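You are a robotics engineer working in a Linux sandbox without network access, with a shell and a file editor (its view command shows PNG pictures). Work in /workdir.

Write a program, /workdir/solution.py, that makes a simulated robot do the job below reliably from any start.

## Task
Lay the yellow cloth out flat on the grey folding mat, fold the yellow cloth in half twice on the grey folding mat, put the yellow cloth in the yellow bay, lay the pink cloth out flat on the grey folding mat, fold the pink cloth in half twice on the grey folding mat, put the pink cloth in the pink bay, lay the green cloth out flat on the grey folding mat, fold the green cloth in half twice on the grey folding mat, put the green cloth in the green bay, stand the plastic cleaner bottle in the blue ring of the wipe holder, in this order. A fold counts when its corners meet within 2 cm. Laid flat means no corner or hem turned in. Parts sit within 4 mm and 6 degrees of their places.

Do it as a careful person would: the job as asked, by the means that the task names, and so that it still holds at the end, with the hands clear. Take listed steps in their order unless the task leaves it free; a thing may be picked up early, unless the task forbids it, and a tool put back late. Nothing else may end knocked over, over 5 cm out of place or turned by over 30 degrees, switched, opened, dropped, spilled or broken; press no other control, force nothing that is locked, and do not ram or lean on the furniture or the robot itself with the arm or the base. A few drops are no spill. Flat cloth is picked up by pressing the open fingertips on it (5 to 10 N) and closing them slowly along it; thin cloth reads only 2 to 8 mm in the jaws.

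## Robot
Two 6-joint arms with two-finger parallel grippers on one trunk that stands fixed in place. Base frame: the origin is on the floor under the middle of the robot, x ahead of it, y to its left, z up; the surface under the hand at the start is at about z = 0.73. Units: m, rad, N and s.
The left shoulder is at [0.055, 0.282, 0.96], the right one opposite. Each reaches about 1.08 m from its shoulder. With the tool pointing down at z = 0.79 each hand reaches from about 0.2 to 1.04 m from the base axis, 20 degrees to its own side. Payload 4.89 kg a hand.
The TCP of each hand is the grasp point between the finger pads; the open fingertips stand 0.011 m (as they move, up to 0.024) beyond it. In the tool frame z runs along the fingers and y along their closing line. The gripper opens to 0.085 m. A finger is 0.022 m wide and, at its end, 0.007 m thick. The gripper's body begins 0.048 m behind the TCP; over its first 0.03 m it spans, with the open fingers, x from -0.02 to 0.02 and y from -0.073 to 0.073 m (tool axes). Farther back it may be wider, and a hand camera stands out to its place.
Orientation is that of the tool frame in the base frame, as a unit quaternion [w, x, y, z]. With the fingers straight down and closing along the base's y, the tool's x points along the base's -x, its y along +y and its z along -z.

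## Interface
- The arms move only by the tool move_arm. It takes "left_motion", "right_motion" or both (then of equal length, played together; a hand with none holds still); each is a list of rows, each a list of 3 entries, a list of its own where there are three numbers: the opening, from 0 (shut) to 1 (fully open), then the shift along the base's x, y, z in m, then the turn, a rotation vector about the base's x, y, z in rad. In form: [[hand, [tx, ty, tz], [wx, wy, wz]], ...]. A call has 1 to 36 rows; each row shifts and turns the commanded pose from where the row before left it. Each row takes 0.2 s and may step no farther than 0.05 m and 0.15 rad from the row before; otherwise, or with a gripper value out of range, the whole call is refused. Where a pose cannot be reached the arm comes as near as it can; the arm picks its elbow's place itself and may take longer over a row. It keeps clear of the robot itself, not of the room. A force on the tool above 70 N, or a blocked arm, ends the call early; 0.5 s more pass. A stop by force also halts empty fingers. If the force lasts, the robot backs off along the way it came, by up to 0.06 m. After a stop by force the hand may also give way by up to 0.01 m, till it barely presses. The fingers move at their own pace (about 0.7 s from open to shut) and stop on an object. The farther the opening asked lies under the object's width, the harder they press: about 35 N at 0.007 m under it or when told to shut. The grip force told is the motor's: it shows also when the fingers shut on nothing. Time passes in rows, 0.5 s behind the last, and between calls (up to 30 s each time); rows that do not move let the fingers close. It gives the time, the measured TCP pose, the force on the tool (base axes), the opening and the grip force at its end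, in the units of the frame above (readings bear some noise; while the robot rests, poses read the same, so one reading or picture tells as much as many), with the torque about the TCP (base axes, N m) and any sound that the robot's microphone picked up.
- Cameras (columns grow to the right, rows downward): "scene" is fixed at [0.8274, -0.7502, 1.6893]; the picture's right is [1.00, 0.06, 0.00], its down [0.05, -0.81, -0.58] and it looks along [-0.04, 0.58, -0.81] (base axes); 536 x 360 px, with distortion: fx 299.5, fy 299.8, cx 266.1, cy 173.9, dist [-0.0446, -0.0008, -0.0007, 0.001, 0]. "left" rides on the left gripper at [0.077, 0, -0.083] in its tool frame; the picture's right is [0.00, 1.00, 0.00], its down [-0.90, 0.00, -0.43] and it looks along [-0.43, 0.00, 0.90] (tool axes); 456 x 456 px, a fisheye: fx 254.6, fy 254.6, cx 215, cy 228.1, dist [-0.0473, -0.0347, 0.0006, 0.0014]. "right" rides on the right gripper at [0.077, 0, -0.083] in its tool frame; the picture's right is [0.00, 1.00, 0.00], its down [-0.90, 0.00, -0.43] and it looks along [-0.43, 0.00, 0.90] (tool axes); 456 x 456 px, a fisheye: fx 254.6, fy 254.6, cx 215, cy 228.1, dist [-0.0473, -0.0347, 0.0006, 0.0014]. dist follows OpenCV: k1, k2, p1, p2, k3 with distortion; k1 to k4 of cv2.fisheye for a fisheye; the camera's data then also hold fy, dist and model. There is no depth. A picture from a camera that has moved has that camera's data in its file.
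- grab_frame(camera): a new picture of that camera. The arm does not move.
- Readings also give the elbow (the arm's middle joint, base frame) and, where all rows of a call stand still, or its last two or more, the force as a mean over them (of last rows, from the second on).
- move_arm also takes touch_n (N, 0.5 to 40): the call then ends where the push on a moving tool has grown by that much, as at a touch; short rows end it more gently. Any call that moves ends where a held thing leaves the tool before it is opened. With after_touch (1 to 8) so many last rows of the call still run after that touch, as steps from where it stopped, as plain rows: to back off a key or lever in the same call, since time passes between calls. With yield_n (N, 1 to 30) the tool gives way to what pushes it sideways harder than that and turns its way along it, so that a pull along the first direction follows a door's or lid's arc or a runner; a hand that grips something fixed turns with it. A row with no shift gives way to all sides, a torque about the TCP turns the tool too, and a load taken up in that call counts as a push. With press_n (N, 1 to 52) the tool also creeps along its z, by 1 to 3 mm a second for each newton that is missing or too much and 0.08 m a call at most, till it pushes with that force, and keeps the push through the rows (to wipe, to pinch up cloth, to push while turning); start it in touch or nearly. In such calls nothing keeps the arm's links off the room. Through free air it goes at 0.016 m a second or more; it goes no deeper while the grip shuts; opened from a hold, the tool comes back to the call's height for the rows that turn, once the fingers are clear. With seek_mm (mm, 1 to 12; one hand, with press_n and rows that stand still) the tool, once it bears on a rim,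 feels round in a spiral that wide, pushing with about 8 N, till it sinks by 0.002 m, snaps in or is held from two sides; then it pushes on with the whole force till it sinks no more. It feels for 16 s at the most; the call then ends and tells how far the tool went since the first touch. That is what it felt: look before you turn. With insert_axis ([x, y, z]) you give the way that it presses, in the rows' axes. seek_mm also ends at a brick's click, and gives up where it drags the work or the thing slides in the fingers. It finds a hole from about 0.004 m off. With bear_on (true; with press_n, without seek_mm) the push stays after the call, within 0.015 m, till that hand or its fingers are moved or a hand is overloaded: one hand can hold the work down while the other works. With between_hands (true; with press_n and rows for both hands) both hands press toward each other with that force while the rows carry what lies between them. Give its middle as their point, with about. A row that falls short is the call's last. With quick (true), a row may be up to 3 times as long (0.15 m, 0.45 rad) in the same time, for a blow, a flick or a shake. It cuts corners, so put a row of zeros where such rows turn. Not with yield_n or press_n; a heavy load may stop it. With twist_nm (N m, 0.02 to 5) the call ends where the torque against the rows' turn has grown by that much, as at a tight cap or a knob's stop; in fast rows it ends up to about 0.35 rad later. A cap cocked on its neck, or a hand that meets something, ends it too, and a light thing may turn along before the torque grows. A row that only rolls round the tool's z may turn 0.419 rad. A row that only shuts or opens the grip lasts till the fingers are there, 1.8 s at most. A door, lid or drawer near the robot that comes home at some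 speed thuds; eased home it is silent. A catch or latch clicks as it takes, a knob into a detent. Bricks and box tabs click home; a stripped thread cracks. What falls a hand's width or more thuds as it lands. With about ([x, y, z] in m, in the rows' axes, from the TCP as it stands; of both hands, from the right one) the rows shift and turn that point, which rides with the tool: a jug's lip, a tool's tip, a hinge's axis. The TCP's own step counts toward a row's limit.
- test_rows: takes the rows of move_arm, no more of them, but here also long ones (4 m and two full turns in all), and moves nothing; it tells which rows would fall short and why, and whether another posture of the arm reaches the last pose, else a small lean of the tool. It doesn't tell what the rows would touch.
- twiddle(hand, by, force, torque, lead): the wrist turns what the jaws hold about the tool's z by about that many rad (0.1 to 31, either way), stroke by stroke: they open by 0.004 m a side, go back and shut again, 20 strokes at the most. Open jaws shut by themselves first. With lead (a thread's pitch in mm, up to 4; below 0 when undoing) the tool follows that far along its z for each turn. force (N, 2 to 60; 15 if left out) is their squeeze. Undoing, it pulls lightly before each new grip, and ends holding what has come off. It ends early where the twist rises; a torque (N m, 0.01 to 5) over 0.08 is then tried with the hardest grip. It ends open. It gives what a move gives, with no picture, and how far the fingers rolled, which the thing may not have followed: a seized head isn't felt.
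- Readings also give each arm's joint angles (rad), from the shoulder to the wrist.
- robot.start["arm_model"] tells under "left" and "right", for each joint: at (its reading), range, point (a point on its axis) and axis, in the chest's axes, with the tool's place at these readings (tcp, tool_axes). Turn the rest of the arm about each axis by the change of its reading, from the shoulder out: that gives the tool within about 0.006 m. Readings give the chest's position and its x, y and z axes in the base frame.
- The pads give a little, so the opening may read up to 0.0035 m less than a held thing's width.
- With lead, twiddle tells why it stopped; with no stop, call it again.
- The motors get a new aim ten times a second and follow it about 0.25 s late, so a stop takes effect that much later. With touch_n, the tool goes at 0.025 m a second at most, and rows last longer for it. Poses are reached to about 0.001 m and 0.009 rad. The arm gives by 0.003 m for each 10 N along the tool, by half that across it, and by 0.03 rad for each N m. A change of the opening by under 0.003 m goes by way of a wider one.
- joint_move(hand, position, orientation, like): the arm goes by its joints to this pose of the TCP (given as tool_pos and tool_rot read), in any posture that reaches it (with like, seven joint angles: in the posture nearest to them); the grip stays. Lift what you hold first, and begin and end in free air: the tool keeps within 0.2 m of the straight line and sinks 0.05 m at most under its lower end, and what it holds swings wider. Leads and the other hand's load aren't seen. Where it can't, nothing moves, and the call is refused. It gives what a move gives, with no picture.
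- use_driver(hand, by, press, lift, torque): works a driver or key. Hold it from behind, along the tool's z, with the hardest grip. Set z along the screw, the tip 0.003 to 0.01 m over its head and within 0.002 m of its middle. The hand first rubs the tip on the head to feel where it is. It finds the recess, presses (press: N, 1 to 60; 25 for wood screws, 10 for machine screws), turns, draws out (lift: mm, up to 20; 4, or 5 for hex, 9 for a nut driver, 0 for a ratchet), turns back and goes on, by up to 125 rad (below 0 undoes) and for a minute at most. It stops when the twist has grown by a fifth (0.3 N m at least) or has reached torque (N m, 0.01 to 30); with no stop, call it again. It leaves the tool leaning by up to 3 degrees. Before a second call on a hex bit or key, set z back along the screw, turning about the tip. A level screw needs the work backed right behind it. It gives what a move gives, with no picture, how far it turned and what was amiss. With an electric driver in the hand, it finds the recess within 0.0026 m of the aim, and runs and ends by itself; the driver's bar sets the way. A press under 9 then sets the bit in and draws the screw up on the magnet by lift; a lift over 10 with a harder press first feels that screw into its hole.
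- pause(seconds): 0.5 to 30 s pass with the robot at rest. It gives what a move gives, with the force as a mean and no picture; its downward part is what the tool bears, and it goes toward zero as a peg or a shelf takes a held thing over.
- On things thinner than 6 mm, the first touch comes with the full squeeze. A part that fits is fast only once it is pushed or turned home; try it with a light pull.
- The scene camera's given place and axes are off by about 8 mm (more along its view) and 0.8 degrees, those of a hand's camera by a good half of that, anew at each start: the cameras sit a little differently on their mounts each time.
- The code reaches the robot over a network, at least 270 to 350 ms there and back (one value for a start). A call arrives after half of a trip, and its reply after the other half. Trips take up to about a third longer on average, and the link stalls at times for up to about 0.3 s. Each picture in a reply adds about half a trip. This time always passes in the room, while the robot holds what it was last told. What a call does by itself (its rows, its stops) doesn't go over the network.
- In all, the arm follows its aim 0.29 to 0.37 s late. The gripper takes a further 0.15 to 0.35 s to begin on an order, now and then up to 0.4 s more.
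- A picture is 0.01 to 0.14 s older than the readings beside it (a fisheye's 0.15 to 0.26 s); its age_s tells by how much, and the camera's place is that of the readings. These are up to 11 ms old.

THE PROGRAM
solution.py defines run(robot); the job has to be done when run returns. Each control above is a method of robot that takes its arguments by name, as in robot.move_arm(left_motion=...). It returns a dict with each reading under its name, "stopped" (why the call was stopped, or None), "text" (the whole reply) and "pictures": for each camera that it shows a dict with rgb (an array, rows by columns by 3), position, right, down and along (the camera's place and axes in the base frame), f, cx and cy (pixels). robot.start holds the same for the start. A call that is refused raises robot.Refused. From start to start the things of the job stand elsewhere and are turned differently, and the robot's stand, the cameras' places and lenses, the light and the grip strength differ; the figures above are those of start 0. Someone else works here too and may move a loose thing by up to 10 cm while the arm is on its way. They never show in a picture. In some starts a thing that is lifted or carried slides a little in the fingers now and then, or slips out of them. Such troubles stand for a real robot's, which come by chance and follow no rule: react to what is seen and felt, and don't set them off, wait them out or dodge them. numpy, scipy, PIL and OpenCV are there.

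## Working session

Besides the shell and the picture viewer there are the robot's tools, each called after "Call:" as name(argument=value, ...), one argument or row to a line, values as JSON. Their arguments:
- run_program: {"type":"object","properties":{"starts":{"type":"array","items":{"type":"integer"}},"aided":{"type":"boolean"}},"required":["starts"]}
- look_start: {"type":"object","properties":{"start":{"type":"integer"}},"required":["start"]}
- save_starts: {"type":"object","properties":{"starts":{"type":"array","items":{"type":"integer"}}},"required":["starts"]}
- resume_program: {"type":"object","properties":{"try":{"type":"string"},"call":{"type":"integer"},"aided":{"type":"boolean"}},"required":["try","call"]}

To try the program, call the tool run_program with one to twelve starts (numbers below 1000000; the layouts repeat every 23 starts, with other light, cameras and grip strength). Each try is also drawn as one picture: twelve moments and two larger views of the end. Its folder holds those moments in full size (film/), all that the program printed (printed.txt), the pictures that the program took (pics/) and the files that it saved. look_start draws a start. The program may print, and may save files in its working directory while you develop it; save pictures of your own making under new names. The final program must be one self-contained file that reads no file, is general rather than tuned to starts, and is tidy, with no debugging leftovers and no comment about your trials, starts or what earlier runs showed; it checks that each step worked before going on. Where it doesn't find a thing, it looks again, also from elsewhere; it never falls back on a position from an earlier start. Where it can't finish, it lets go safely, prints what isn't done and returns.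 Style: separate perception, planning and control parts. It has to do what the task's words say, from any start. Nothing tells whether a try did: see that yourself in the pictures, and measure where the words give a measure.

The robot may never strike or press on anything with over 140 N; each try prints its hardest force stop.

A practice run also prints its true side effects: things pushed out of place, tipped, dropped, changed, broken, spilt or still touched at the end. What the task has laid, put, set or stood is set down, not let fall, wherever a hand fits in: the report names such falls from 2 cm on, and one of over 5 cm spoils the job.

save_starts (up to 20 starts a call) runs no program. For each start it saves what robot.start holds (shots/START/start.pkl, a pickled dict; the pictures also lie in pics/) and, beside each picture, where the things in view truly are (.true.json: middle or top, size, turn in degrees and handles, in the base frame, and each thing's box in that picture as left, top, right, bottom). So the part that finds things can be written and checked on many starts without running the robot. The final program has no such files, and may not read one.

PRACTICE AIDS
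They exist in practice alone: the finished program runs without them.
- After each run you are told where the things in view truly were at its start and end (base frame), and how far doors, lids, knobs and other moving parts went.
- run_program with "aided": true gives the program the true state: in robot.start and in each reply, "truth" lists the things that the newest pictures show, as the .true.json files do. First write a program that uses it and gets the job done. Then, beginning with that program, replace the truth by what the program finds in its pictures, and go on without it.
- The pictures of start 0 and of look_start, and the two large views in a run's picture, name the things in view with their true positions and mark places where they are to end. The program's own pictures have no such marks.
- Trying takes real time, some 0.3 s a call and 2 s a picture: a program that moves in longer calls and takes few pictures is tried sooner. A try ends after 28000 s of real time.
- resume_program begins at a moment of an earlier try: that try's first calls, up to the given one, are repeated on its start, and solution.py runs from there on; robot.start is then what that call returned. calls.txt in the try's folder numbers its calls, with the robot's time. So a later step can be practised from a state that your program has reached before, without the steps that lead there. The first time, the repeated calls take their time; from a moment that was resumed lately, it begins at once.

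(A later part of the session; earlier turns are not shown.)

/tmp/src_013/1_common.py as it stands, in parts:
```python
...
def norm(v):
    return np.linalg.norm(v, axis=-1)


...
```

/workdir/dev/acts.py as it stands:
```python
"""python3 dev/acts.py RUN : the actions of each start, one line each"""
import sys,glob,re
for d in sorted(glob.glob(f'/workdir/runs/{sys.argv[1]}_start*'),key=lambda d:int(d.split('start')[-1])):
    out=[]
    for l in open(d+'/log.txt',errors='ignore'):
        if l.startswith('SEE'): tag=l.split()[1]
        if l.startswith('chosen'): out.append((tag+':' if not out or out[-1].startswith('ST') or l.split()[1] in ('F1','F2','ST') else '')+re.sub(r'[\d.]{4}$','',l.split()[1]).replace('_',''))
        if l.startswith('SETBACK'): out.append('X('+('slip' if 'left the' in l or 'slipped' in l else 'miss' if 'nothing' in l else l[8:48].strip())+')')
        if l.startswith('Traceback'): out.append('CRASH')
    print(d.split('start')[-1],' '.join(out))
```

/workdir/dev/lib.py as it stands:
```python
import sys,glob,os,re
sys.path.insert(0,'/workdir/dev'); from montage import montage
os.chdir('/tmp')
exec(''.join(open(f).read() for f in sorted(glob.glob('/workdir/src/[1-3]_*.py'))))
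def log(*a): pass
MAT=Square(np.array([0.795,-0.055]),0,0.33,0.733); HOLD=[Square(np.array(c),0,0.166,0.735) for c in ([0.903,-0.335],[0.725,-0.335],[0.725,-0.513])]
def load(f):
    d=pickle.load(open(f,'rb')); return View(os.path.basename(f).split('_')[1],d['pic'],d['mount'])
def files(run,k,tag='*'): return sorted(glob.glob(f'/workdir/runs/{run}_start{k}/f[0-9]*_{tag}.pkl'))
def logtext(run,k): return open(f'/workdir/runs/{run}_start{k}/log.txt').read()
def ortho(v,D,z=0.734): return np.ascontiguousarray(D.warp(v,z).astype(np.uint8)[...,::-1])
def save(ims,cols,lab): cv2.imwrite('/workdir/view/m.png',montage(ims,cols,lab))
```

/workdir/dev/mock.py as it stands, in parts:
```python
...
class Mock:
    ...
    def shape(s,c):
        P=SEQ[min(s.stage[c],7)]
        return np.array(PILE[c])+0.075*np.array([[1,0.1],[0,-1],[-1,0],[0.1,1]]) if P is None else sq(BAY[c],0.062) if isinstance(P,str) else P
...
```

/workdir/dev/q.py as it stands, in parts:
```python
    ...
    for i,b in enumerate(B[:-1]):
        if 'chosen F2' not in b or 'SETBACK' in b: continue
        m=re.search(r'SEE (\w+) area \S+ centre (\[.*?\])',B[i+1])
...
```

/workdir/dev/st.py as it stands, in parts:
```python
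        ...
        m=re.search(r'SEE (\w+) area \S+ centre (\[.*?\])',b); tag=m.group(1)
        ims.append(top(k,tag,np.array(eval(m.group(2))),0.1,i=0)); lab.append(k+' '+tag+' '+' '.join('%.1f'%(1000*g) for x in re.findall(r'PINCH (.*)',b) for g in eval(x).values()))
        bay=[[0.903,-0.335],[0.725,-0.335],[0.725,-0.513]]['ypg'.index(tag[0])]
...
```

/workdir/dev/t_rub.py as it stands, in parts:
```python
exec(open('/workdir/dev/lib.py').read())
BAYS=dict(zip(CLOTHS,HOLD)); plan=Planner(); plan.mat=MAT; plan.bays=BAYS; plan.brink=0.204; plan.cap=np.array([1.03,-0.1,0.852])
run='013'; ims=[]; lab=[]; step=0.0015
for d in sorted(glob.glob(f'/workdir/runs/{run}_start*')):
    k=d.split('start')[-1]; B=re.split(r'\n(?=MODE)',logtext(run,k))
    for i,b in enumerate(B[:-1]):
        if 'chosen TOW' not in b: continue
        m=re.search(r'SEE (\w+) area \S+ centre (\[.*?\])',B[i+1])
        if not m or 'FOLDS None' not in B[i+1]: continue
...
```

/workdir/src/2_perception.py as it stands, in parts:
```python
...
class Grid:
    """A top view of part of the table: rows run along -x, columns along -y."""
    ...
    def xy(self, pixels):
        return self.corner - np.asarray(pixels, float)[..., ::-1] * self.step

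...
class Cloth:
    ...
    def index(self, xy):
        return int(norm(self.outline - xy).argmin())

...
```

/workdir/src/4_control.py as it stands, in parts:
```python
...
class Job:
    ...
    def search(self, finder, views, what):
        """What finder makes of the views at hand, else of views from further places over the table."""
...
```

Call:
run_program(
  starts=[35,36,37,38,39,40,41,42,43,44,45,46],
)

```text
start 35: the program ran to its end; ended at 575 s after 216 calls; force stops 0; side effects: none; picture: runs/014_start35/film.png
truly, at the start (base frame, m): yellow cloth middle [0.764, 0.237, 0.749]; grey folding mat top [0.795, -0.055, 0.733], turned -90.0 degrees; yellow bay top [0.903, -0.335, 0.735], turned -90.0 degrees; pink cloth middle [0.929, 0.192, 0.747]; pink bay top [0.725, -0.335, 0.735], turned -90.0 degrees; green cloth middle [0.814, 0.395, 0.746]; green bay top [0.725, -0.513, 0.735], turned -90.0 degrees; plastic cleaner bottle middle [1.094, -0.24, 0.804], turned 31.0 degrees
truly, at the end (base frame, m): yellow cloth middle [0.778, -0.072, 0.739]; grey folding mat top [0.795, -0.055, 0.733], turned -90.0 degrees; yellow bay top [0.903, -0.335, 0.735], turned -90.0 degrees; pink cloth middle [0.929, 0.192, 0.747]; pink bay top [0.725, -0.335, 0.735], turned -90.0 degrees; green cloth middle [0.814, 0.395, 0.746]; green bay top [0.725, -0.513, 0.735], turned -90.0 degrees; plastic cleaner bottle middle [1.094, -0.24, 0.804], turned 31.0 degrees
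time cap

start 36: the program ran to its end; ended at 626 s after 236 calls; force stops 0; side effects: none; picture: runs/014_start36/film.png
truly, at the start (base frame, m): yellow cloth middle [0.764, 0.237, 0.749]; grey folding mat top [0.795, -0.055, 0.733], turned -90.0 degrees; yellow bay top [0.903, -0.335, 0.735], turned -90.0 degrees; pink cloth middle [0.954, 0.206, 0.748]; pink bay top [0.725, -0.335, 0.735], turned -90.0 degrees; green cloth middle [0.814, 0.395, 0.746]; green bay top [0.725, -0.513, 0.735], turned -90.0 degrees; plastic cleaner bottle middle [1.056, -0.204, 0.804], turned -110.0 degrees
truly, at the end (base frame, m): yellow cloth middle [0.903, -0.337, 0.742]; grey folding mat top [0.795, -0.055, 0.733], turned -90.0 degrees; yellow bay top [0.903, -0.335, 0.735], turned -90.0 degrees; pink cloth middle [0.719, -0.337, 0.74]; pink bay top [0.725, -0.335, 0.735], turned -90.0 degrees; green cloth middle [0.814, 0.395, 0.746]; green bay top [0.725, -0.513, 0.735], turned -90.0 degrees; plastic cleaner bottle middle [1.056, -0.204, 0.804], turned -110.0 degrees; sample cup middle [0.88, 0.65, 1.13], turned 180.0 degrees; sample cup middle [0.97, 0.64, 1.13], turned 180.0 degrees; sample cup middle [1.06, 0.65, 1.13], turned 180.0 degrees
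time cap

start 37: the program ran to its end; ended at 660 s after 249 calls; force stops 0; side effects: none; picture: runs/014_start37/film.png
truly, at the start (base frame, m): yellow cloth middle [0.764, 0.237, 0.749]; grey folding mat top [0.795, -0.055, 0.733], turned -90.0 degrees; yellow bay top [0.903, -0.335, 0.735], turned -90.0 degrees; pink cloth middle [0.952, 0.2, 0.752]; pink bay top [0.725, -0.335, 0.735], turned -90.0 degrees; green cloth middle [0.814, 0.395, 0.746]; green bay top [0.725, -0.513, 0.735], turned -90.0 degrees; plastic cleaner bottle middle [1.057, -0.088, 0.804], turned -114.0 degrees
truly, at the end (base frame, m): yellow cloth middle [0.897, -0.333, 0.741]; grey folding mat top [0.795, -0.055, 0.733], turned -90.0 degrees; yellow bay top [0.903, -0.335, 0.735], turned -90.0 degrees; pink cloth middle [0.761, -0.072, 0.741]; pink bay top [0.725, -0.335, 0.735], turned -90.0 degrees; green cloth middle [0.814, 0.395, 0.746]; green bay top [0.725, -0.513, 0.735], turned -90.0 degrees; plastic cleaner bottle middle [1.057, -0.088, 0.804], turned -114.0 degrees; sample cup middle [0.88, 0.65, 1.13], turned 180.0 degrees
time cap

start 38: the program ran to its end; ended at 699 s after 262 calls; force stops 0; side effects: none; picture: runs/014_start38/film.png
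truly, at the start (base frame, m): yellow cloth middle [0.726, 0.2, 0.743]; grey folding mat top [0.795, -0.055, 0.733], turned -90.0 degrees; yellow bay top [0.903, -0.335, 0.735], turned -90.0 degrees; pink cloth middle [0.964, 0.201, 0.75]; pink bay top [0.725, -0.335, 0.735], turned -90.0 degrees; green cloth middle [0.814, 0.395, 0.746]; green bay top [0.725, -0.513, 0.735], turned -90.0 degrees; plastic cleaner bottle middle [1.064, -0.291, 0.804], turned 104.0 degrees; sample cup middle [0.88, 0.65, 1.13], turned 180.0 degrees; sample cup middle [0.97, 0.64, 1.13], turned 180.0 degrees
truly, at the end (base frame, m): yellow cloth middle [0.902, -0.328, 0.745]; grey folding mat top [0.795, -0.055, 0.733], turned -90.0 degrees; yellow bay top [0.903, -0.335, 0.735], turned -90.0 degrees; pink cloth middle [0.73, -0.332, 0.741]; pink bay top [0.725, -0.335, 0.735], turned -90.0 degrees; green cloth middle [0.814, 0.395, 0.746]; green bay top [0.725, -0.513, 0.735], turned -90.0 degrees; plastic cleaner bottle middle [1.064, -0.291, 0.804], turned 104.0 degrees; sample cup middle [0.88, 0.65, 1.13], turned 180.0 degrees; sample cup middle [0.97, 0.64, 1.13], turned 180.0 degrees; sample cup middle [1.06, 0.65, 1.13], turned 180.0 degrees
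time cap

start 39: the program ran to its end; ended at 572 s after 209 calls; force stops 0; side effects: none; picture: runs/014_start39/film.png
truly, at the start (base frame, m): yellow cloth middle [0.764, 0.237, 0.749]; grey folding mat top [0.795, -0.055, 0.733], turned -90.0 degrees; yellow bay top [0.903, -0.335, 0.735], turned -90.0 degrees; pink cloth middle [0.977, 0.212, 0.748]; pink bay top [0.725, -0.335, 0.735], turned -90.0 degrees; green cloth middle [0.814, 0.395, 0.746]; green bay top [0.725, -0.513, 0.735], turned -90.0 degrees; plastic cleaner bottle middle [1.058, -0.107, 0.804], turned -168.0 degrees
truly, at the end (base frame, m): yellow cloth middle [0.817, -0.019, 0.74]; grey folding mat top [0.795, -0.055, 0.733], turned -90.0 degrees; yellow bay top [0.903, -0.335, 0.735], turned -90.0 degrees; pink cloth middle [0.977, 0.212, 0.748]; pink bay top [0.725, -0.335, 0.735], turned -90.0 degrees; green cloth middle [0.814, 0.395, 0.746]; green bay top [0.725, -0.513, 0.735], turned -90.0 degrees; plastic cleaner bottle middle [1.058, -0.107, 0.804], turned -168.0 degrees
time cap

start 40: the program ran to its end; ended at 587 s after 214 calls; force stops 0; side effects: none; picture: runs/014_start40/film.png
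truly, at the start (base frame, m): yellow cloth middle [0.764, 0.237, 0.749]; grey folding mat top [0.795, -0.055, 0.733], turned -90.0 degrees; yellow bay top [0.903, -0.335, 0.735], turned -90.0 degrees; pink cloth middle [0.951, 0.17, 0.746]; pink bay top [0.725, -0.335, 0.735], turned -90.0 degrees; green cloth middle [0.814, 0.395, 0.746]; green bay top [0.725, -0.513, 0.735], turned -90.0 degrees; plastic cleaner bottle middle [1.103, -0.228, 0.804], turned -120.0 degrees
truly, at the end (base frame, m): yellow cloth middle [0.9, -0.339, 0.741]; grey folding mat top [0.795, -0.055, 0.733], turned -90.0 degrees; yellow bay top [0.903, -0.335, 0.735], turned -90.0 degrees; pink cloth middle [0.66, -0.059, 0.727]; pink bay top [0.725, -0.335, 0.735], turned -90.0 degrees; green cloth middle [0.814, 0.395, 0.746]; green bay top [0.725, -0.513, 0.735], turned -90.0 degrees; plastic cleaner bottle middle [1.103, -0.228, 0.804], turned -120.0 degrees
time cap

start 41: the program ran to its end; ended at 557 s after 208 calls; force stops 0; side effects: none; picture: runs/014_start41/film.png
truly, at the start (base frame, m): yellow cloth middle [0.764, 0.237, 0.749]; grey folding mat top [0.795, -0.055, 0.733], turned -90.0 degrees; yellow bay top [0.903, -0.335, 0.735], turned -90.0 degrees; pink cloth middle [0.931, 0.229, 0.746]; pink bay top [0.725, -0.335, 0.735], turned -90.0 degrees; green cloth middle [0.814, 0.395, 0.746]; green bay top [0.725, -0.513, 0.735], turned -90.0 degrees; plastic cleaner bottle middle [1.045, -0.179, 0.804], turned -48.0 degrees
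truly, at the end (base frame, m): yellow cloth middle [0.903, -0.342, 0.741]; grey folding mat top [0.795, -0.055, 0.733], turned -90.0 degrees; yellow bay top [0.903, -0.335, 0.735], turned -90.0 degrees; pink cloth middle [0.777, -0.057, 0.737]; pink bay top [0.725, -0.335, 0.735], turned -90.0 degrees; green cloth middle [0.814, 0.395, 0.746]; green bay top [0.725, -0.513, 0.735], turned -90.0 degrees; plastic cleaner bottle middle [1.045, -0.179, 0.804], turned -48.0 degrees
time cap

start 42: the program ran to its end; ended at 579 s after 214 calls; force stops 0; side effects: none; picture: runs/014_start42/film.png
truly, at the start (base frame, m): yellow cloth middle [0.764, 0.237, 0.749]; grey folding mat top [0.795, -0.055, 0.733], turned -90.0 degrees; yellow bay top [0.903, -0.335, 0.735], turned -90.0 degrees; pink cloth middle [0.979, 0.197, 0.746]; pink bay top [0.725, -0.335, 0.735], turned -90.0 degrees; green cloth middle [0.814, 0.395, 0.746]; green bay top [0.725, -0.513, 0.735], turned -90.0 degrees; plastic cleaner bottle middle [1.084, -0.19, 0.804], turned -58.0 degrees; sample cup middle [0.88, 0.65, 1.13], turned 180.0 degrees; sample cup middle [0.97, 0.64, 1.13], turned 180.0 degrees
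truly, at the end (base frame, m): yellow cloth middle [0.773, -0.05, 0.735]; grey folding mat top [0.795, -0.055, 0.733], turned -90.0 degrees; yellow bay top [0.903, -0.335, 0.735], turned -90.0 degrees; pink cloth middle [0.979, 0.197, 0.746]; pink bay top [0.725, -0.335, 0.735], turned -90.0 degrees; green cloth middle [0.814, 0.395, 0.746]; green bay top [0.725, -0.513, 0.735], turned -90.0 degrees; plastic cleaner bottle middle [1.084, -0.19, 0.804], turned -58.0 degrees
time cap

start 43: the program ran to its end; ended at 597 s after 228 calls; force stops 0; side effects: none; picture: runs/014_start43/film.png
truly, at the start (base frame, m): yellow cloth middle [0.764, 0.237, 0.749]; grey folding mat top [0.795, -0.055, 0.733], turned -90.0 degrees; yellow bay top [0.903, -0.335, 0.735], turned -90.0 degrees; pink cloth middle [0.94, 0.209, 0.75]; pink bay top [0.725, -0.335, 0.735], turned -90.0 degrees; green cloth middle [0.814, 0.395, 0.746]; green bay top [0.725, -0.513, 0.735], turned -90.0 degrees; plastic cleaner bottle middle [1.069, -0.321, 0.804], turned -18.0 degrees
truly, at the end (base frame, m): yellow cloth middle [0.9, -0.331, 0.741]; grey folding mat top [0.795, -0.055, 0.733], turned -90.0 degrees; yellow bay top [0.903, -0.335, 0.735], turned -90.0 degrees; pink cloth middle [0.816, -0.072, 0.741]; pink bay top [0.725, -0.335, 0.735], turned -90.0 degrees; green cloth middle [0.814, 0.395, 0.746]; green bay top [0.725, -0.513, 0.735], turned -90.0 degrees; plastic cleaner bottle middle [1.069, -0.321, 0.804], turned -18.0 degrees
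time cap

start 44: the program ran to its end; ended at 564 s after 208 calls; force stops 0; side effects: none; picture: runs/014_start44/film.png
truly, at the start (base frame, m): yellow cloth middle [0.764, 0.237, 0.749]; grey folding mat top [0.795, -0.055, 0.733], turned -90.0 degrees; yellow bay top [0.903, -0.335, 0.735], turned -90.0 degrees; pink cloth middle [0.928, 0.181, 0.75]; pink bay top [0.725, -0.335, 0.735], turned -90.0 degrees; green cloth middle [0.814, 0.395, 0.746]; green bay top [0.725, -0.513, 0.735], turned -90.0 degrees; plastic cleaner bottle middle [1.071, -0.153, 0.804], turned -159.0 degrees; sample cup middle [0.88, 0.65, 1.13], turned 180.0 degrees
truly, at the end (base frame, m): yellow cloth middle [0.81, -0.038, 0.738]; grey folding mat top [0.795, -0.055, 0.733], turned -90.0 degrees; yellow bay top [0.903, -0.335, 0.735], turned -90.0 degrees; pink cloth middle [0.928, 0.181, 0.75]; pink bay top [0.725, -0.335, 0.735], turned -90.0 degrees; green cloth middle [0.814, 0.395, 0.746]; green bay top [0.725, -0.513, 0.735], turned -90.0 degrees; plastic cleaner bottle middle [1.071, -0.153, 0.804], turned -159.0 degrees
time cap

start 45: the program ran to its end; ended at 584 s after 215 calls; force stops 0; side effects: none; picture: runs/014_start45/film.png
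truly, at the start (base frame, m): yellow cloth middle [0.711, 0.199, 0.747]; grey folding mat top [0.795, -0.055, 0.733], turned -90.0 degrees; yellow bay top [0.903, -0.335, 0.735], turned -90.0 degrees; pink cloth middle [0.927, 0.189, 0.746]; pink bay top [0.725, -0.335, 0.735], turned -90.0 degrees; green cloth middle [0.814, 0.395, 0.746]; green bay top [0.725, -0.513, 0.735], turned -90.0 degrees; plastic cleaner bottle middle [1.052, -0.161, 0.804], turned 36.0 degrees; sample cup middle [0.88, 0.65, 1.13], turned 180.0 degrees
truly, at the end (base frame, m): yellow cloth middle [0.896, -0.339, 0.74]; grey folding mat top [0.795, -0.055, 0.733], turned -90.0 degrees; yellow bay top [0.903, -0.335, 0.735], turned -90.0 degrees; pink cloth middle [0.667, -0.07, 0.736]; pink bay top [0.725, -0.335, 0.735], turned -90.0 degrees; green cloth middle [0.814, 0.395, 0.746]; green bay top [0.725, -0.513, 0.735], turned -90.0 degrees; plastic cleaner bottle middle [1.052, -0.161, 0.804], turned 36.0 degrees
time cap

start 46: the program ran to its end; ended at 586 s after 214 calls; force stops 1, the hardest at 70 N; side effects: none; picture: runs/014_start46/film.png
truly, at the start (base frame, m): yellow cloth middle [0.764, 0.237, 0.749]; grey folding mat top [0.795, -0.055, 0.733], turned -90.0 degrees; yellow bay top [0.903, -0.335, 0.735], turned -90.0 degrees; pink cloth middle [0.939, 0.2, 0.747]; pink bay top [0.725, -0.335, 0.735], turned -90.0 degrees; green cloth middle [0.814, 0.395, 0.746]; green bay top [0.725, -0.513, 0.735], turned -90.0 degrees; plastic cleaner bottle middle [1.09, -0.19, 0.804], turned 61.0 degrees
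truly, at the end (base frame, m): yellow cloth middle [0.91, -0.336, 0.74]; grey folding mat top [0.795, -0.055, 0.733], turned -90.0 degrees; yellow bay top [0.903, -0.335, 0.735], turned -90.0 degrees; pink cloth middle [0.659, -0.046, 0.724]; pink bay top [0.725, -0.335, 0.735], turned -90.0 degrees; green cloth middle [0.814, 0.395, 0.746]; green bay top [0.725, -0.513, 0.735], turned -90.0 degrees; plastic cleaner bottle middle [1.09, -0.19, 0.804], turned 61.0 degrees
time cap
```

```bash
cd /workdir; python3 dev/acts.py 014 | cut -c1-400; grep -h -B3 -A6 "its limit" runs/014_start46/log.txt | cut -c1-330; grep SETBACK runs/014*/log.txt | cut -c1-200
cat > dev/f3.py <<'EOF'
"""python3 dev/f3.py RUN S lo hi [mode]: second folds: peeks (peel, ridge, unpeel), hanging, result, bay"""
exec(open('/workdir/dev/lib.py').read())
run=sys.argv[1]; S=int(sys.argv[2]); lo,hi=int(sys.argv[3]),int(sys.argv[4]); sel=sys.argv[5] if len(sys.argv)>5 else '.'; ims=[];lab=[]; rows=[]
Z=np.zeros((S,S,3),np.uint8)
def sharp(g,a=1.2): g=g.astype(np.float32); return np.clip(g+a*(g-cv2.GaussianBlur(g,(0,0),5)),0,255).astype(np.uint8)
def top(k,tag,c,h,z=0.737):
    F=files(run,k,tag)
    return sharp(ortho(load(F[-1]),Grid(c,h,2*h/S),z)) if F else Z
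for d in sorted(glob.glob(f'/workdir/runs/{run}_start*'),key=lambda d:int(d.split('start')[-1])):
    k=d.split('start')[-1]; B=re.split(r'\n(?=MODE)',logtext(run,k))
    for i,b in enumerate(B):
        if 'chosen F2' not in b or i+1>=len(B): continue
        tag=re.search(r'SEE (\w+)',b).group(1); m=re.search(r'SEE (\w+) area \S+ centre (\[.*?\])',B[i+1]); M=eval(b.split('\n')[0][5:])
        if not m or not re.search(sel,M.get('hem','')): continue
        ok='FOLDS 2' in B[i+1]
        gaps=' '.join('/'.join('%.1f'%(1000*g) for g in eval(x).values()) for x in re.findall(r'PINCH (.*)',b))
        Ln=b[b.rindex('PINCH'):].splitlines() if 'PINCH' in b else []
        lift='/'.join('%.1f'%(1000*float(l.split()[-2])) for l in Ln[2:4] if ' gap ' in l)
        rows.append((M.get('hem'),k,tag,M,ok,gaps,lift,m,'SETBACK' in b))
rows.sort(key=lambda r:r[0])
for hem,k,tag,M,ok,gaps,lift,m,x in rows[lo:hi]:
    P=files(run,k,'p'+tag); n=len(P); hang=[f for f in P[-2:] if 'left' in f] if any('right' in f for f in P) else []; P=P[:-2] if hang else P
    for j in range(3):
        ims.append(cv2.resize(sharp(load(P[j]).rgb[150:330,125:305,::-1]),(S,S),interpolation=cv2.INTER_CUBIC) if j<len(P) else Z); lab.append([f"{k} {tag} {hem} n{M.get('narrow')}",gaps,lift][j])
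    ims.append(cv2.resize(load(hang[0]).rgb[106:406,65:365,::-1],(S,S),interpolation=cv2.INTER_CUBIC) if hang else Z); lab.append('')
    ims.append(top(k,'c'+m.group(1),np.array(eval(m.group(2))),0.09) if not x else Z); lab.append('OK' if ok else 'X' if x else 'no')
    ims.append(top(k,'cbay'+m.group(1),HOLD['ypg'.index(tag[0])].centre,0.09,0.739)); lab.append('')
print(len(rows)); save(ims,6,lab)
EOF
python3 dev/f3.py 014 290 0 7
```

```text
35 y0:T S S X(slip) S P1 K X(slip) K P2V TOW RUB12 RUB14 RUB16 RUB14 y13:F1 y14:F2 T T S K K P1 K
36 y0:T S K P1 P2V TOW RUB8 y7:F1 y8:F2 y9:ST T S P1 P1 P1 P2V TOW p17:F1 p18:F2 p19:ST
37 y0:T T K P2D TOW y5:F1 y6:F2 X(slip) P1 P2D TOW y10:F1 y11:F2 y12:ST T T S S S P2V TOW RUB10 p21:F1 p22:F2
38 y0:S T S T S P1 P2V TOW RUB10 RUB19 P2V TOW RUB11 y13:F1 y14:F2 y15:ST T S P1 P2V TOW RUB13 p22:F1 p23:F2 p24:ST
39 y0:T T T S X(slip) T T P2 P1 P2V TOW RUB21 RUB29 P2V TOW y14:F1 y15:F2 T S S S S
40 y0:T T S S P2D TOW P2V P2V P2V X(slip) K P2V TOW y12:F1 y13:F2 y14:ST T S K P2D
41 y0:T T T S T S P2D TOW y8:F1 y9:F2 y10:ST T S S S P1 S P1
42 y0:T T T T K S P2V TOW y8:F1 y9:F2 y10:ST X(the fingers hold too few of the layers) T T T K K K X(slip) S P1 P2D TOW
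43 y0:T S P2D TOW y4:F1 y5:F2 y6:ST T T K P1 P2D P1 P2V TOW p15:F1 p16:F2 T T S
44 y0:T S P2D TOW y4:F1 y5:F2 T S X(slip) K S K P1 P1 P2D TOW RUB10 y16:F1 y17:F2 T K
45 y0:T K X(slip) K P2V TOW y5:F1 y6:F2 y7:ST T S P1 P2D TOW p13:F1 p14:F2 T S P2D
46 y0:T S P2D TOW y4:F1 y5:F2 y6:ST T S P1 X(stopped in row 4 (left hand): the force) S P2D TOW p13:F1 p14:F2 T K P1 P2V
t 310.3 real 893 rows 14 {} []
     left [0.6863, 0.0588, 0.7586] err [-0.4, 0.1, 0.3] yaw -1.16 lean 0.00 F [-0.4, 0.3, -0.4] gap 0.0383 0.0
     right [0.8382, -0.0773, 0.7585] err [-0.2, 0.1, 0.2] yaw -0.67 lean 0.00 F [-0.7, 0.0, 0.9] gap 0.0379 0.0
t 312.9 real 900 rows 4 {'press_n': 9.0} ['stops so far: 1, the hardest at 70 N', 'stopped in row 4 (left hand): the force on the tool passed its limit at 70 N (the readings are from after the stop); the commanded pose is now the mea']
     left [0.6872, 0.0581, 0.7573] err [0.5, -0.6, -1.0] yaw -1.16 lean 0.00 F [-0.5, 0.8, 2.6] gap 0.0018 32.3
     right [0.8395, -0.0768, 0.7587] err [1.1, 0.6, 0.4] yaw -0.67 lean 0.00 F [1.2, 1.8, 2.2] gap 0.0029 8.0
SETBACK stopped in row 4 (left hand): the force on the tool passed its limit at 70 N (the readings are from after the stop); the commanded pose is now the measured one
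MODE {'hem': 'M', 'slow': 0.035, 'rub': 3.0, 'drift': 0.007, 'narrow': 0.016, 'peel': 0.013, 'leanh': 0.1, 'leanc': 0.5, 'peek': False, 'folds': None}
t 316.0 real 906 rows 7 {} ['stops so far: 1, the hardest at 70 N']
     left [0.6866, 0.0581, 0.9028] err [-0.6, 0.0, -0.2] yaw -1.15 lean 0.00 F [-0.3, 0.3, 0.5] gap 0.03 0.0
     right [0.8399, -0.077, 0.9028] err [0.4, -0.2, -0.2] yaw -0.68 lean 0.01 F [-0.2, 0.2, -0.3] gap 0.0297 0.1
t 319.1 real 908 rows 10 {} ['stops so far: 1, the hardest at 70 N']
     left [0.8049, 0.0548, 0.976] err [-0.0, -0.3, 0.0] yaw 0.00 lean 0.00 F [0.1, -0.6, -0.6] gap 0.085 0.1
runs/014_start35/log.txt:SETBACK stopped in row 1 (right hand): the held thing left the tool; the commanded pose is now the measured one
runs/014_start35/log.txt:SETBACK stopped in row 1 (left hand): the held thing left the tool; the commanded pose is now the measured one
runs/014_start37/log.txt:SETBACK stopped in row 4 (left hand): the held thing left the tool; the commanded pose is now the measured one
runs/014_start39/log.txt:SETBACK the cloth slipped out
runs/014_start40/log.txt:SETBACK stopped in row 1 (right hand): the held thing left the tool; the commanded pose is now the measured one
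runs/014_start42/log.txt:SETBACK the fingers hold too few of the layers
runs/014_start42/log.txt:SETBACK the cloth slipped out
runs/014_start44/log.txt:SETBACK the cloth slipped out
runs/014_start45/log.txt:SETBACK the cloth slipped out
runs/014_start46/log.txt:SETBACK stopped in row 4 (left hand): the force on the tool passed its limit at 70 N (the readings are from after the stop); the commanded pose is now the measured one
20
```

View /workdir/view/m.png

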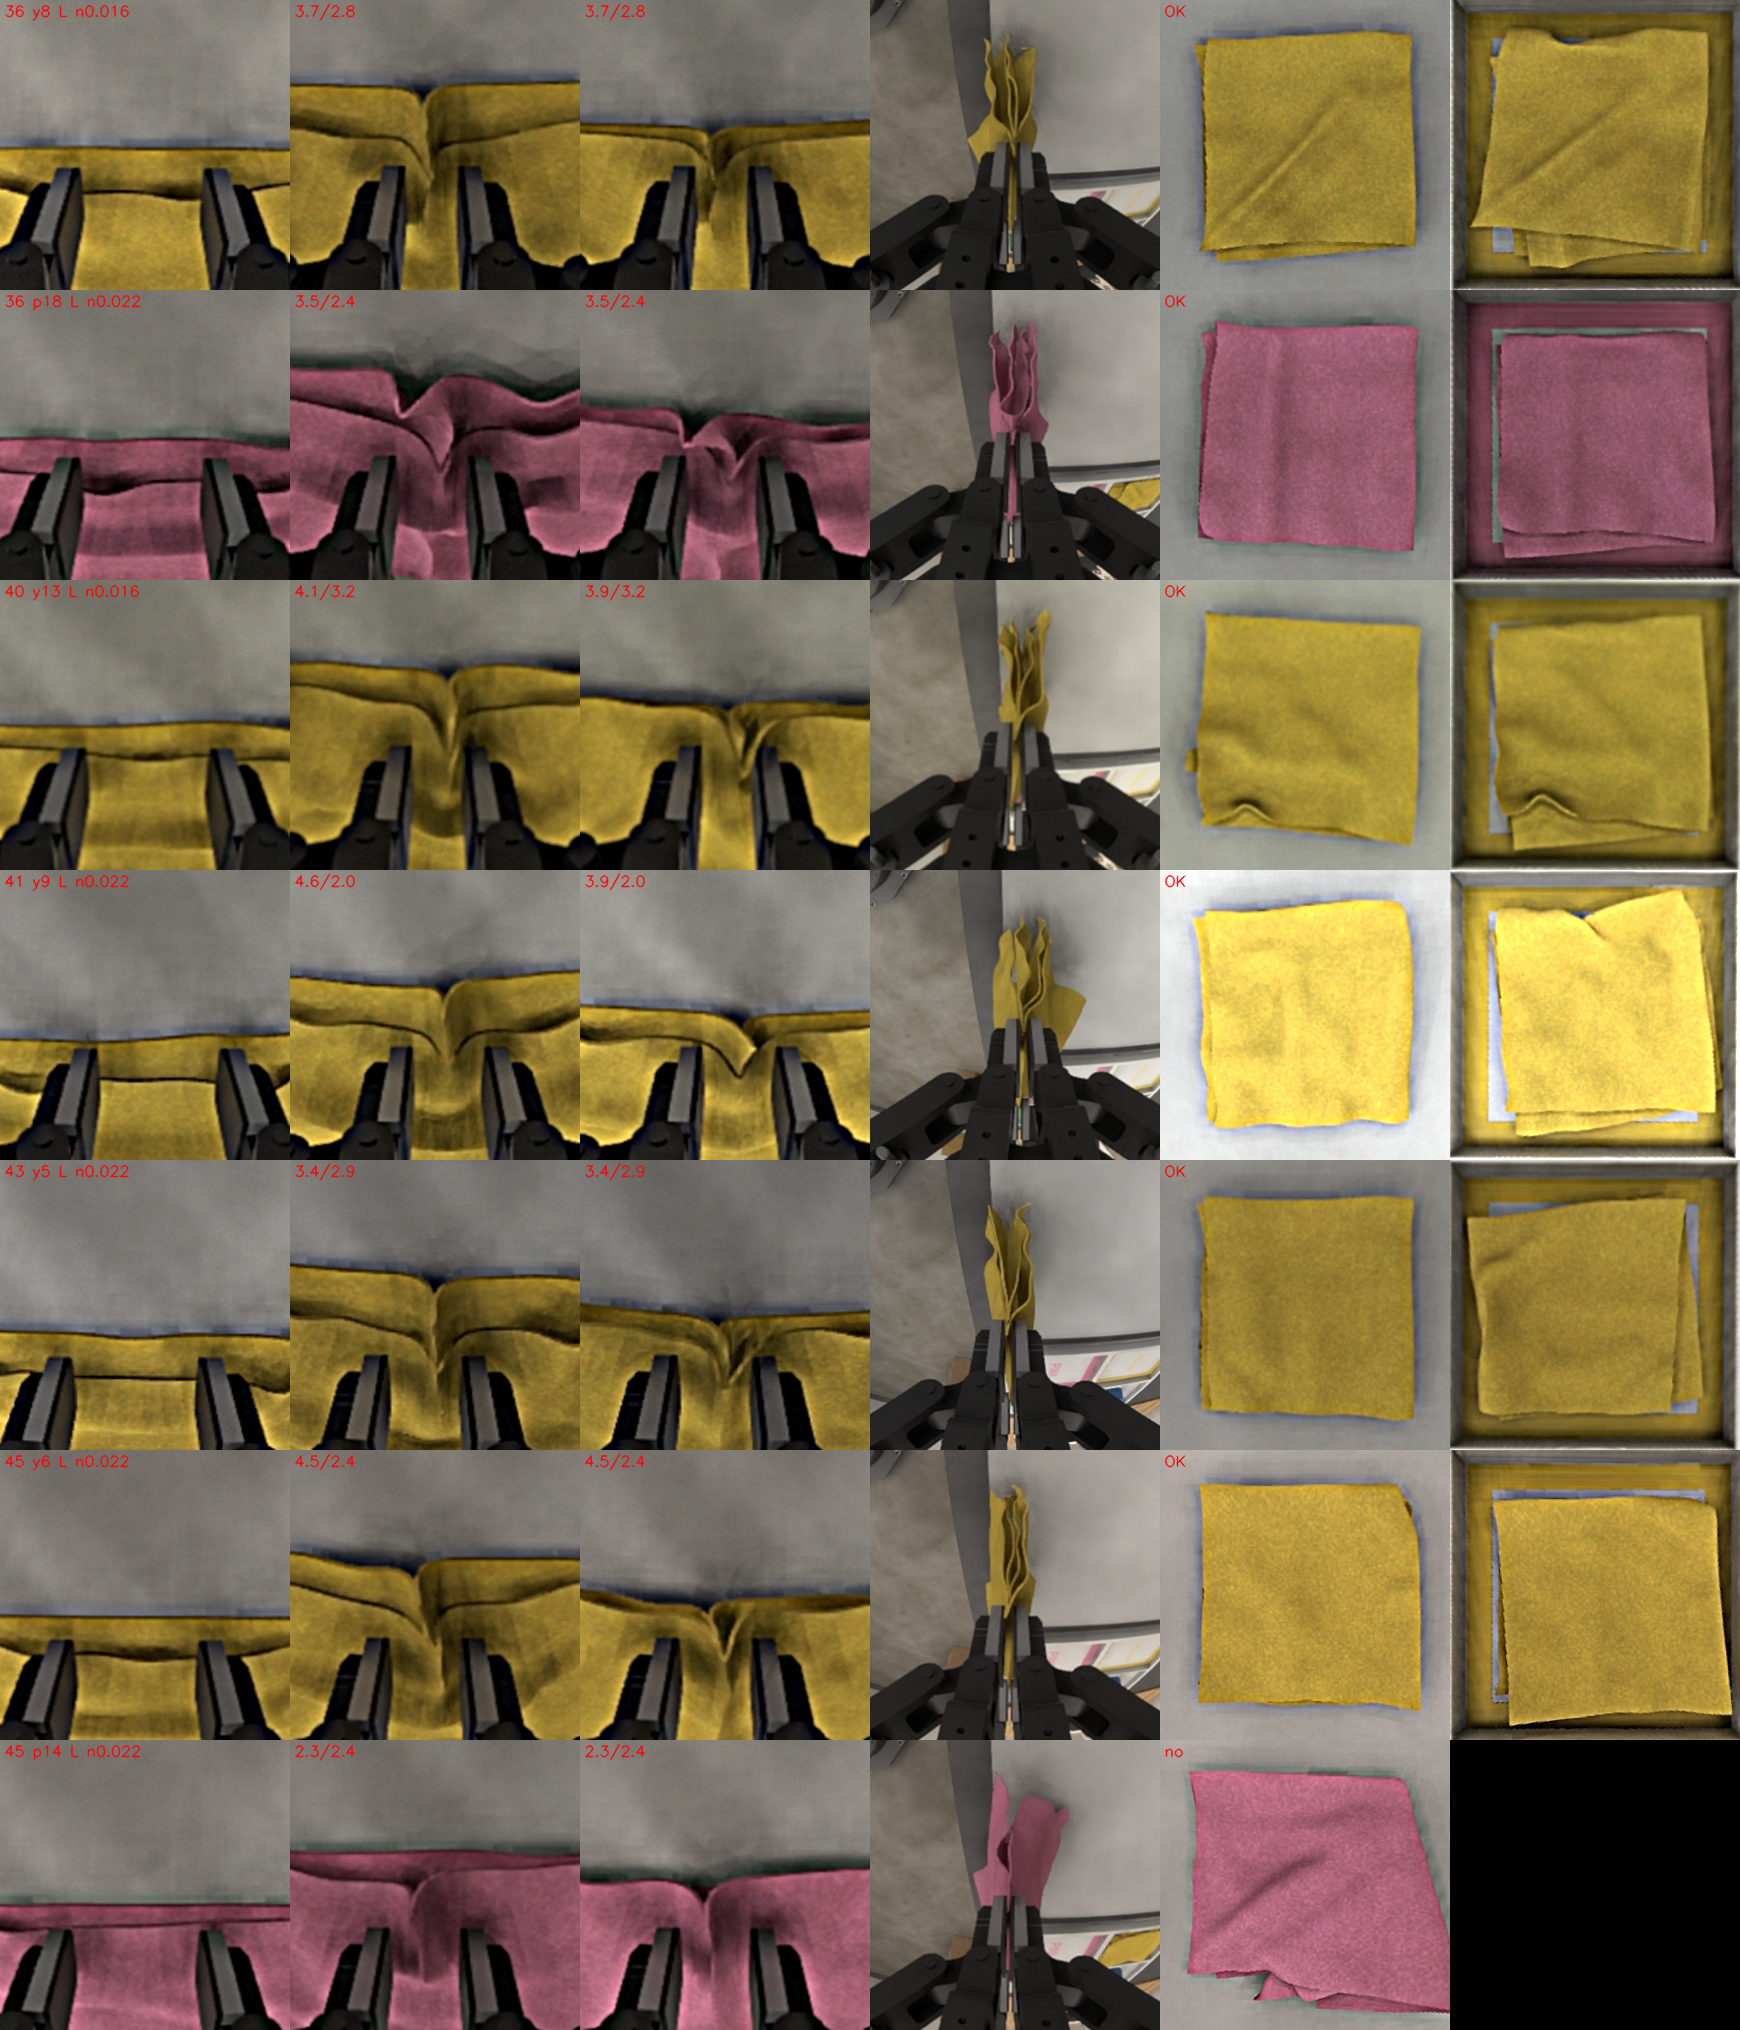

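```bash
cd /workdir && python3 dev/f3.py 014 230 7 20 && python3 - <<'EOF'
import cv2,numpy as np
im=cv2.imread('/workdir/view/m.png'); h=230*7; a=im[:h]; b=np.zeros_like(a); b[:im.shape[0]-h]=im[h:]
cv2.imwrite('/workdir/view/m.png',cv2.resize(np.hstack([a,b]),None,fx=0.72,fy=0.72,interpolation=cv2.INTER_AREA))
EOF
```

```text
20
```

View /workdir/view/m.png

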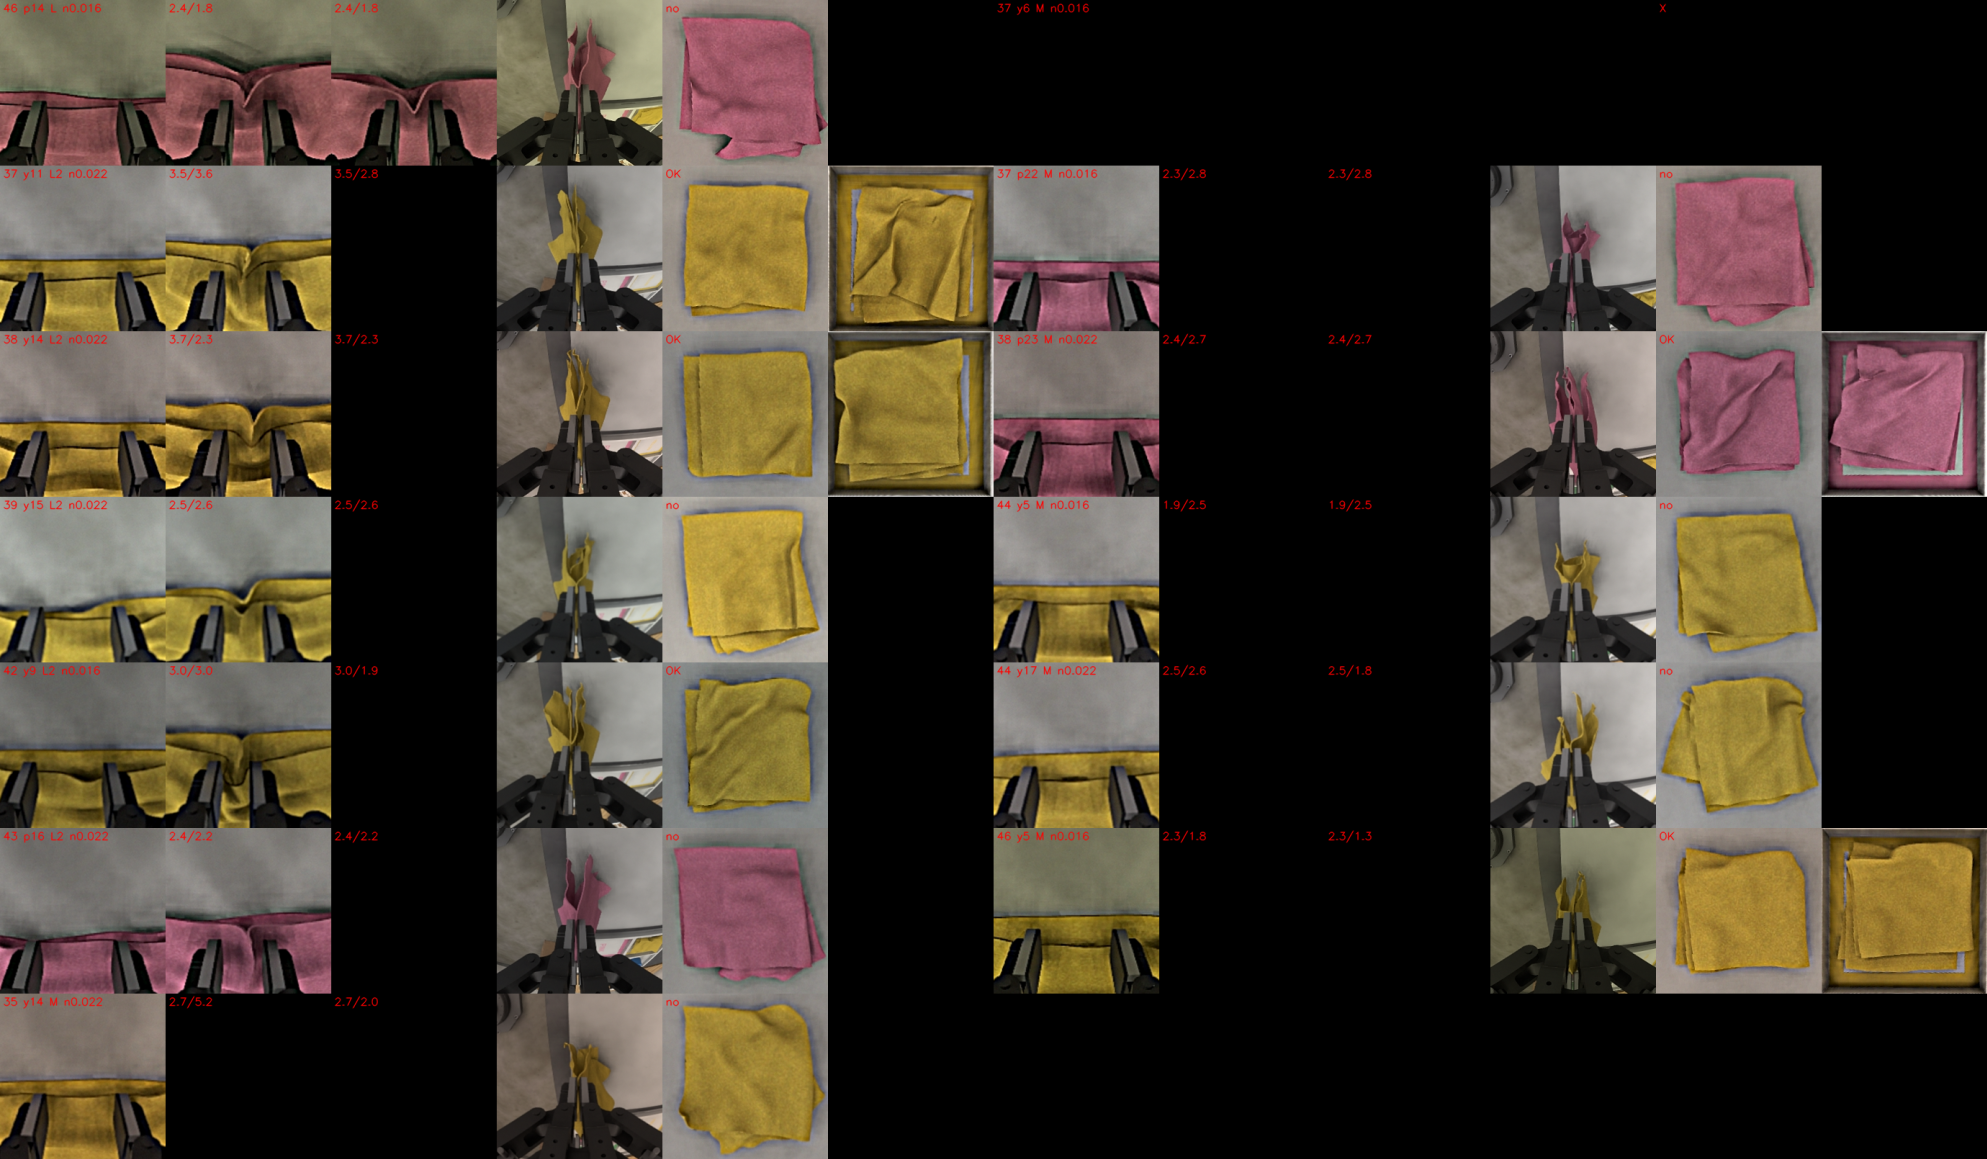

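```bash
cd /workdir && cat > dev/sl.py <<'EOF'
import re,glob,sys
for d in sorted(glob.glob(f'/workdir/runs/{sys.argv[1]}_start*')):
    for b in re.split(r'\n(?=MODE)',open(d+'/log.txt').read()):
        if 'chosen ST' not in b: continue
        M=eval(b.split('\n')[0][5:]); t=b[b.index('chosen ST'):]
        g=[(round(1000*float(l.split()[-2]),1),round(float(l.split()[-1]))) for l in t.splitlines() if l.startswith('     right') and float(l.split()[-2])<0.02]
        print(d[-2:],re.search(r'SEE (\w+)',b).group(1),{k:M.get(k) for k in sys.argv[2:]},g,re.findall(r'STOWED (\S+)',b))
EOF
python3 dev/sl.py 014 drift; grep -A12 "chosen F2" runs/014_start37/log.txt | head -14 | cut -c1-250
cat > dev/rb.py <<'EOF'
"""python3 dev/rb.py RUN S COLS: before / after each rub"""
exec(open('/workdir/dev/lib.py').read())
run=sys.argv[1]; S=int(sys.argv[2]); ims=[];lab=[]
def sharp(g,a=1.2): g=g.astype(np.float32); return np.clip(g+a*(g-cv2.GaussianBlur(g,(0,0),5)),0,255).astype(np.uint8)
for d in sorted(glob.glob(f'/workdir/runs/{run}_start*')):
    k=d.split('start')[-1]; B=re.split(r'\n(?=MODE)',logtext(run,k))
    for i,b in enumerate(B[:-1]):
        if 'chosen RUB' not in b or 'SEE' not in B[i+1]: continue
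        M=eval(b.split('\n')[0][5:]); G=eval(re.search(r'chosen RUB\d+ (.*)',b).group(1)); c=np.array(eval(re.search(r'centre (\[.*?\])',b).group(1)))
        h=max(G,key=lambda h:norm(G[h][0]-c)); xy=np.array(G[h][0])
        for j,bb in enumerate((b,B[i+1])):
            tag=re.search(r'SEE (\w+)',bb).group(1); f=[f for f in files(run,k,tag) if ('left' if xy[1]>-0.055 else 'right') in f][-1]
            ims.append(sharp(ortho(load(f),Grid(xy,0.075,0.15/S)))); lab.append(f"{k} {tag} F{M.get('rub')}" if j==0 else 'flat' if 'FOLDS 0' in bb else '')
save(ims,int(sys.argv[3]),lab)
EOF
python3 dev/rb.py 014 230 8
```

```text
36 y9 {'drift': 0.007} [(6.4, 7), (2.8, 38), (2.8, 38), (2.8, 37)] ['0.976']
36 p19 {'drift': 0.0} [(7.2, 12), (5.9, 8), (3.7, 10), (3.1, 10), (3.1, 10)] ['0.9597']
37 y12 {'drift': 0.007} [(4.6, 7), (4.4, 6), (3.0, 16), (3.0, 16), (3.0, 16)] ['0.9554']
38 y15 {'drift': 0.007} [(3.2, 24), (3.2, 24), (3.2, 24), (3.2, 24)] ['0.9238']
38 p24 {'drift': 0.0} [(4.7, 24), (4.0, 24), (4.0, 24), (4.0, 24)] ['0.9162']
40 y14 {'drift': 0.0} [(3.2, 21), (3.2, 20), (3.2, 21), (3.2, 21)] ['0.9342']
41 y10 {'drift': 0.0} [(7.8, 7), (7.4, 4), (4.2, 10), (4.2, 9), (4.2, 9)] ['0.9309']
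42 y10 {'drift': 0.007} [(7.6, 7), (2.5, 37)] []
43 y6 {'drift': 0.0} [(6.0, 5), (2.8, 32), (2.8, 32), (2.8, 32)] ['0.9349']
45 y7 {'drift': 0.0} [(7.3, 16), (5.8, 14), (4.4, 21), (3.9, 21), (4.4, 21)] ['0.9311']
46 y6 {'drift': 0.0} [(7.1, 12), (4.1, 32), (4.1, 32), (4.1, 32)] ['0.9594']
chosen F2 {'left': ([0.817, -0.009], 0.9), 'right': ([0.757, -0.085], -2.24)}
t 189.6 real 448 rows 22 {} []
     left [0.8185, -0.0062, 0.759] err [-0.2, 1.0, -0.2] yaw -2.24 lean 0.10 F [-0.5, -0.1, 2.0] gap 0.0387 0.5
     right [0.7499, -0.0938, 0.7613] err [-0.7, -0.0, 0.5] yaw 0.90 lean 0.50 F [-1.0, 0.2, 0.0] gap 0.0387 0.0
t 193.8 real 464 rows 10 {'press_n': 9.0} []
     left [0.8086, -0.0211, 0.7558] err [0.4, -0.6, -3.4] yaw -2.24 lean 0.10 F [-0.7, 2.0, 6.8] gap 0.0519 3.6
t 195.3 real 470 rows 5 {} ['stopped in row 4 (left hand): the held thing left the tool; the commanded pose is now the measured one']
     left [0.8159, -0.0106, 0.7654] err [-2.8, -3.4, 6.2] yaw -2.24 lean 0.10 F [-0.5, 0.2, -0.1] gap 0.0401 1.2
SETBACK stopped in row 4 (left hand): the held thing left the tool; the commanded pose is now the measured one
MODE {'hem': 'L2', 'slow': 0.035, 'rub': 3.0, 'drift': 0.0, 'narrow': 0.016, 'peel': 0.018, 'leanh': 0.3, 'leanc': 0.3, 'peek': True, 'folds': 1}
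t 203.1 real 491 rows 7 {} []
     left [0.816, -0.0104, 0.9028] err [0.1, 0.2, -0.1] yaw -2.24 lean 0.10 F [0.0, 1.2, 0.1] gap 0.0304 0.1
     right [0.7489, -0.0936, 0.8997] err [-1.0, 0.2, -0.5] yaw 0.90 lean 0.50 F [-0.3, -0.1, 1.4] gap 0.0303 0.0
--
```

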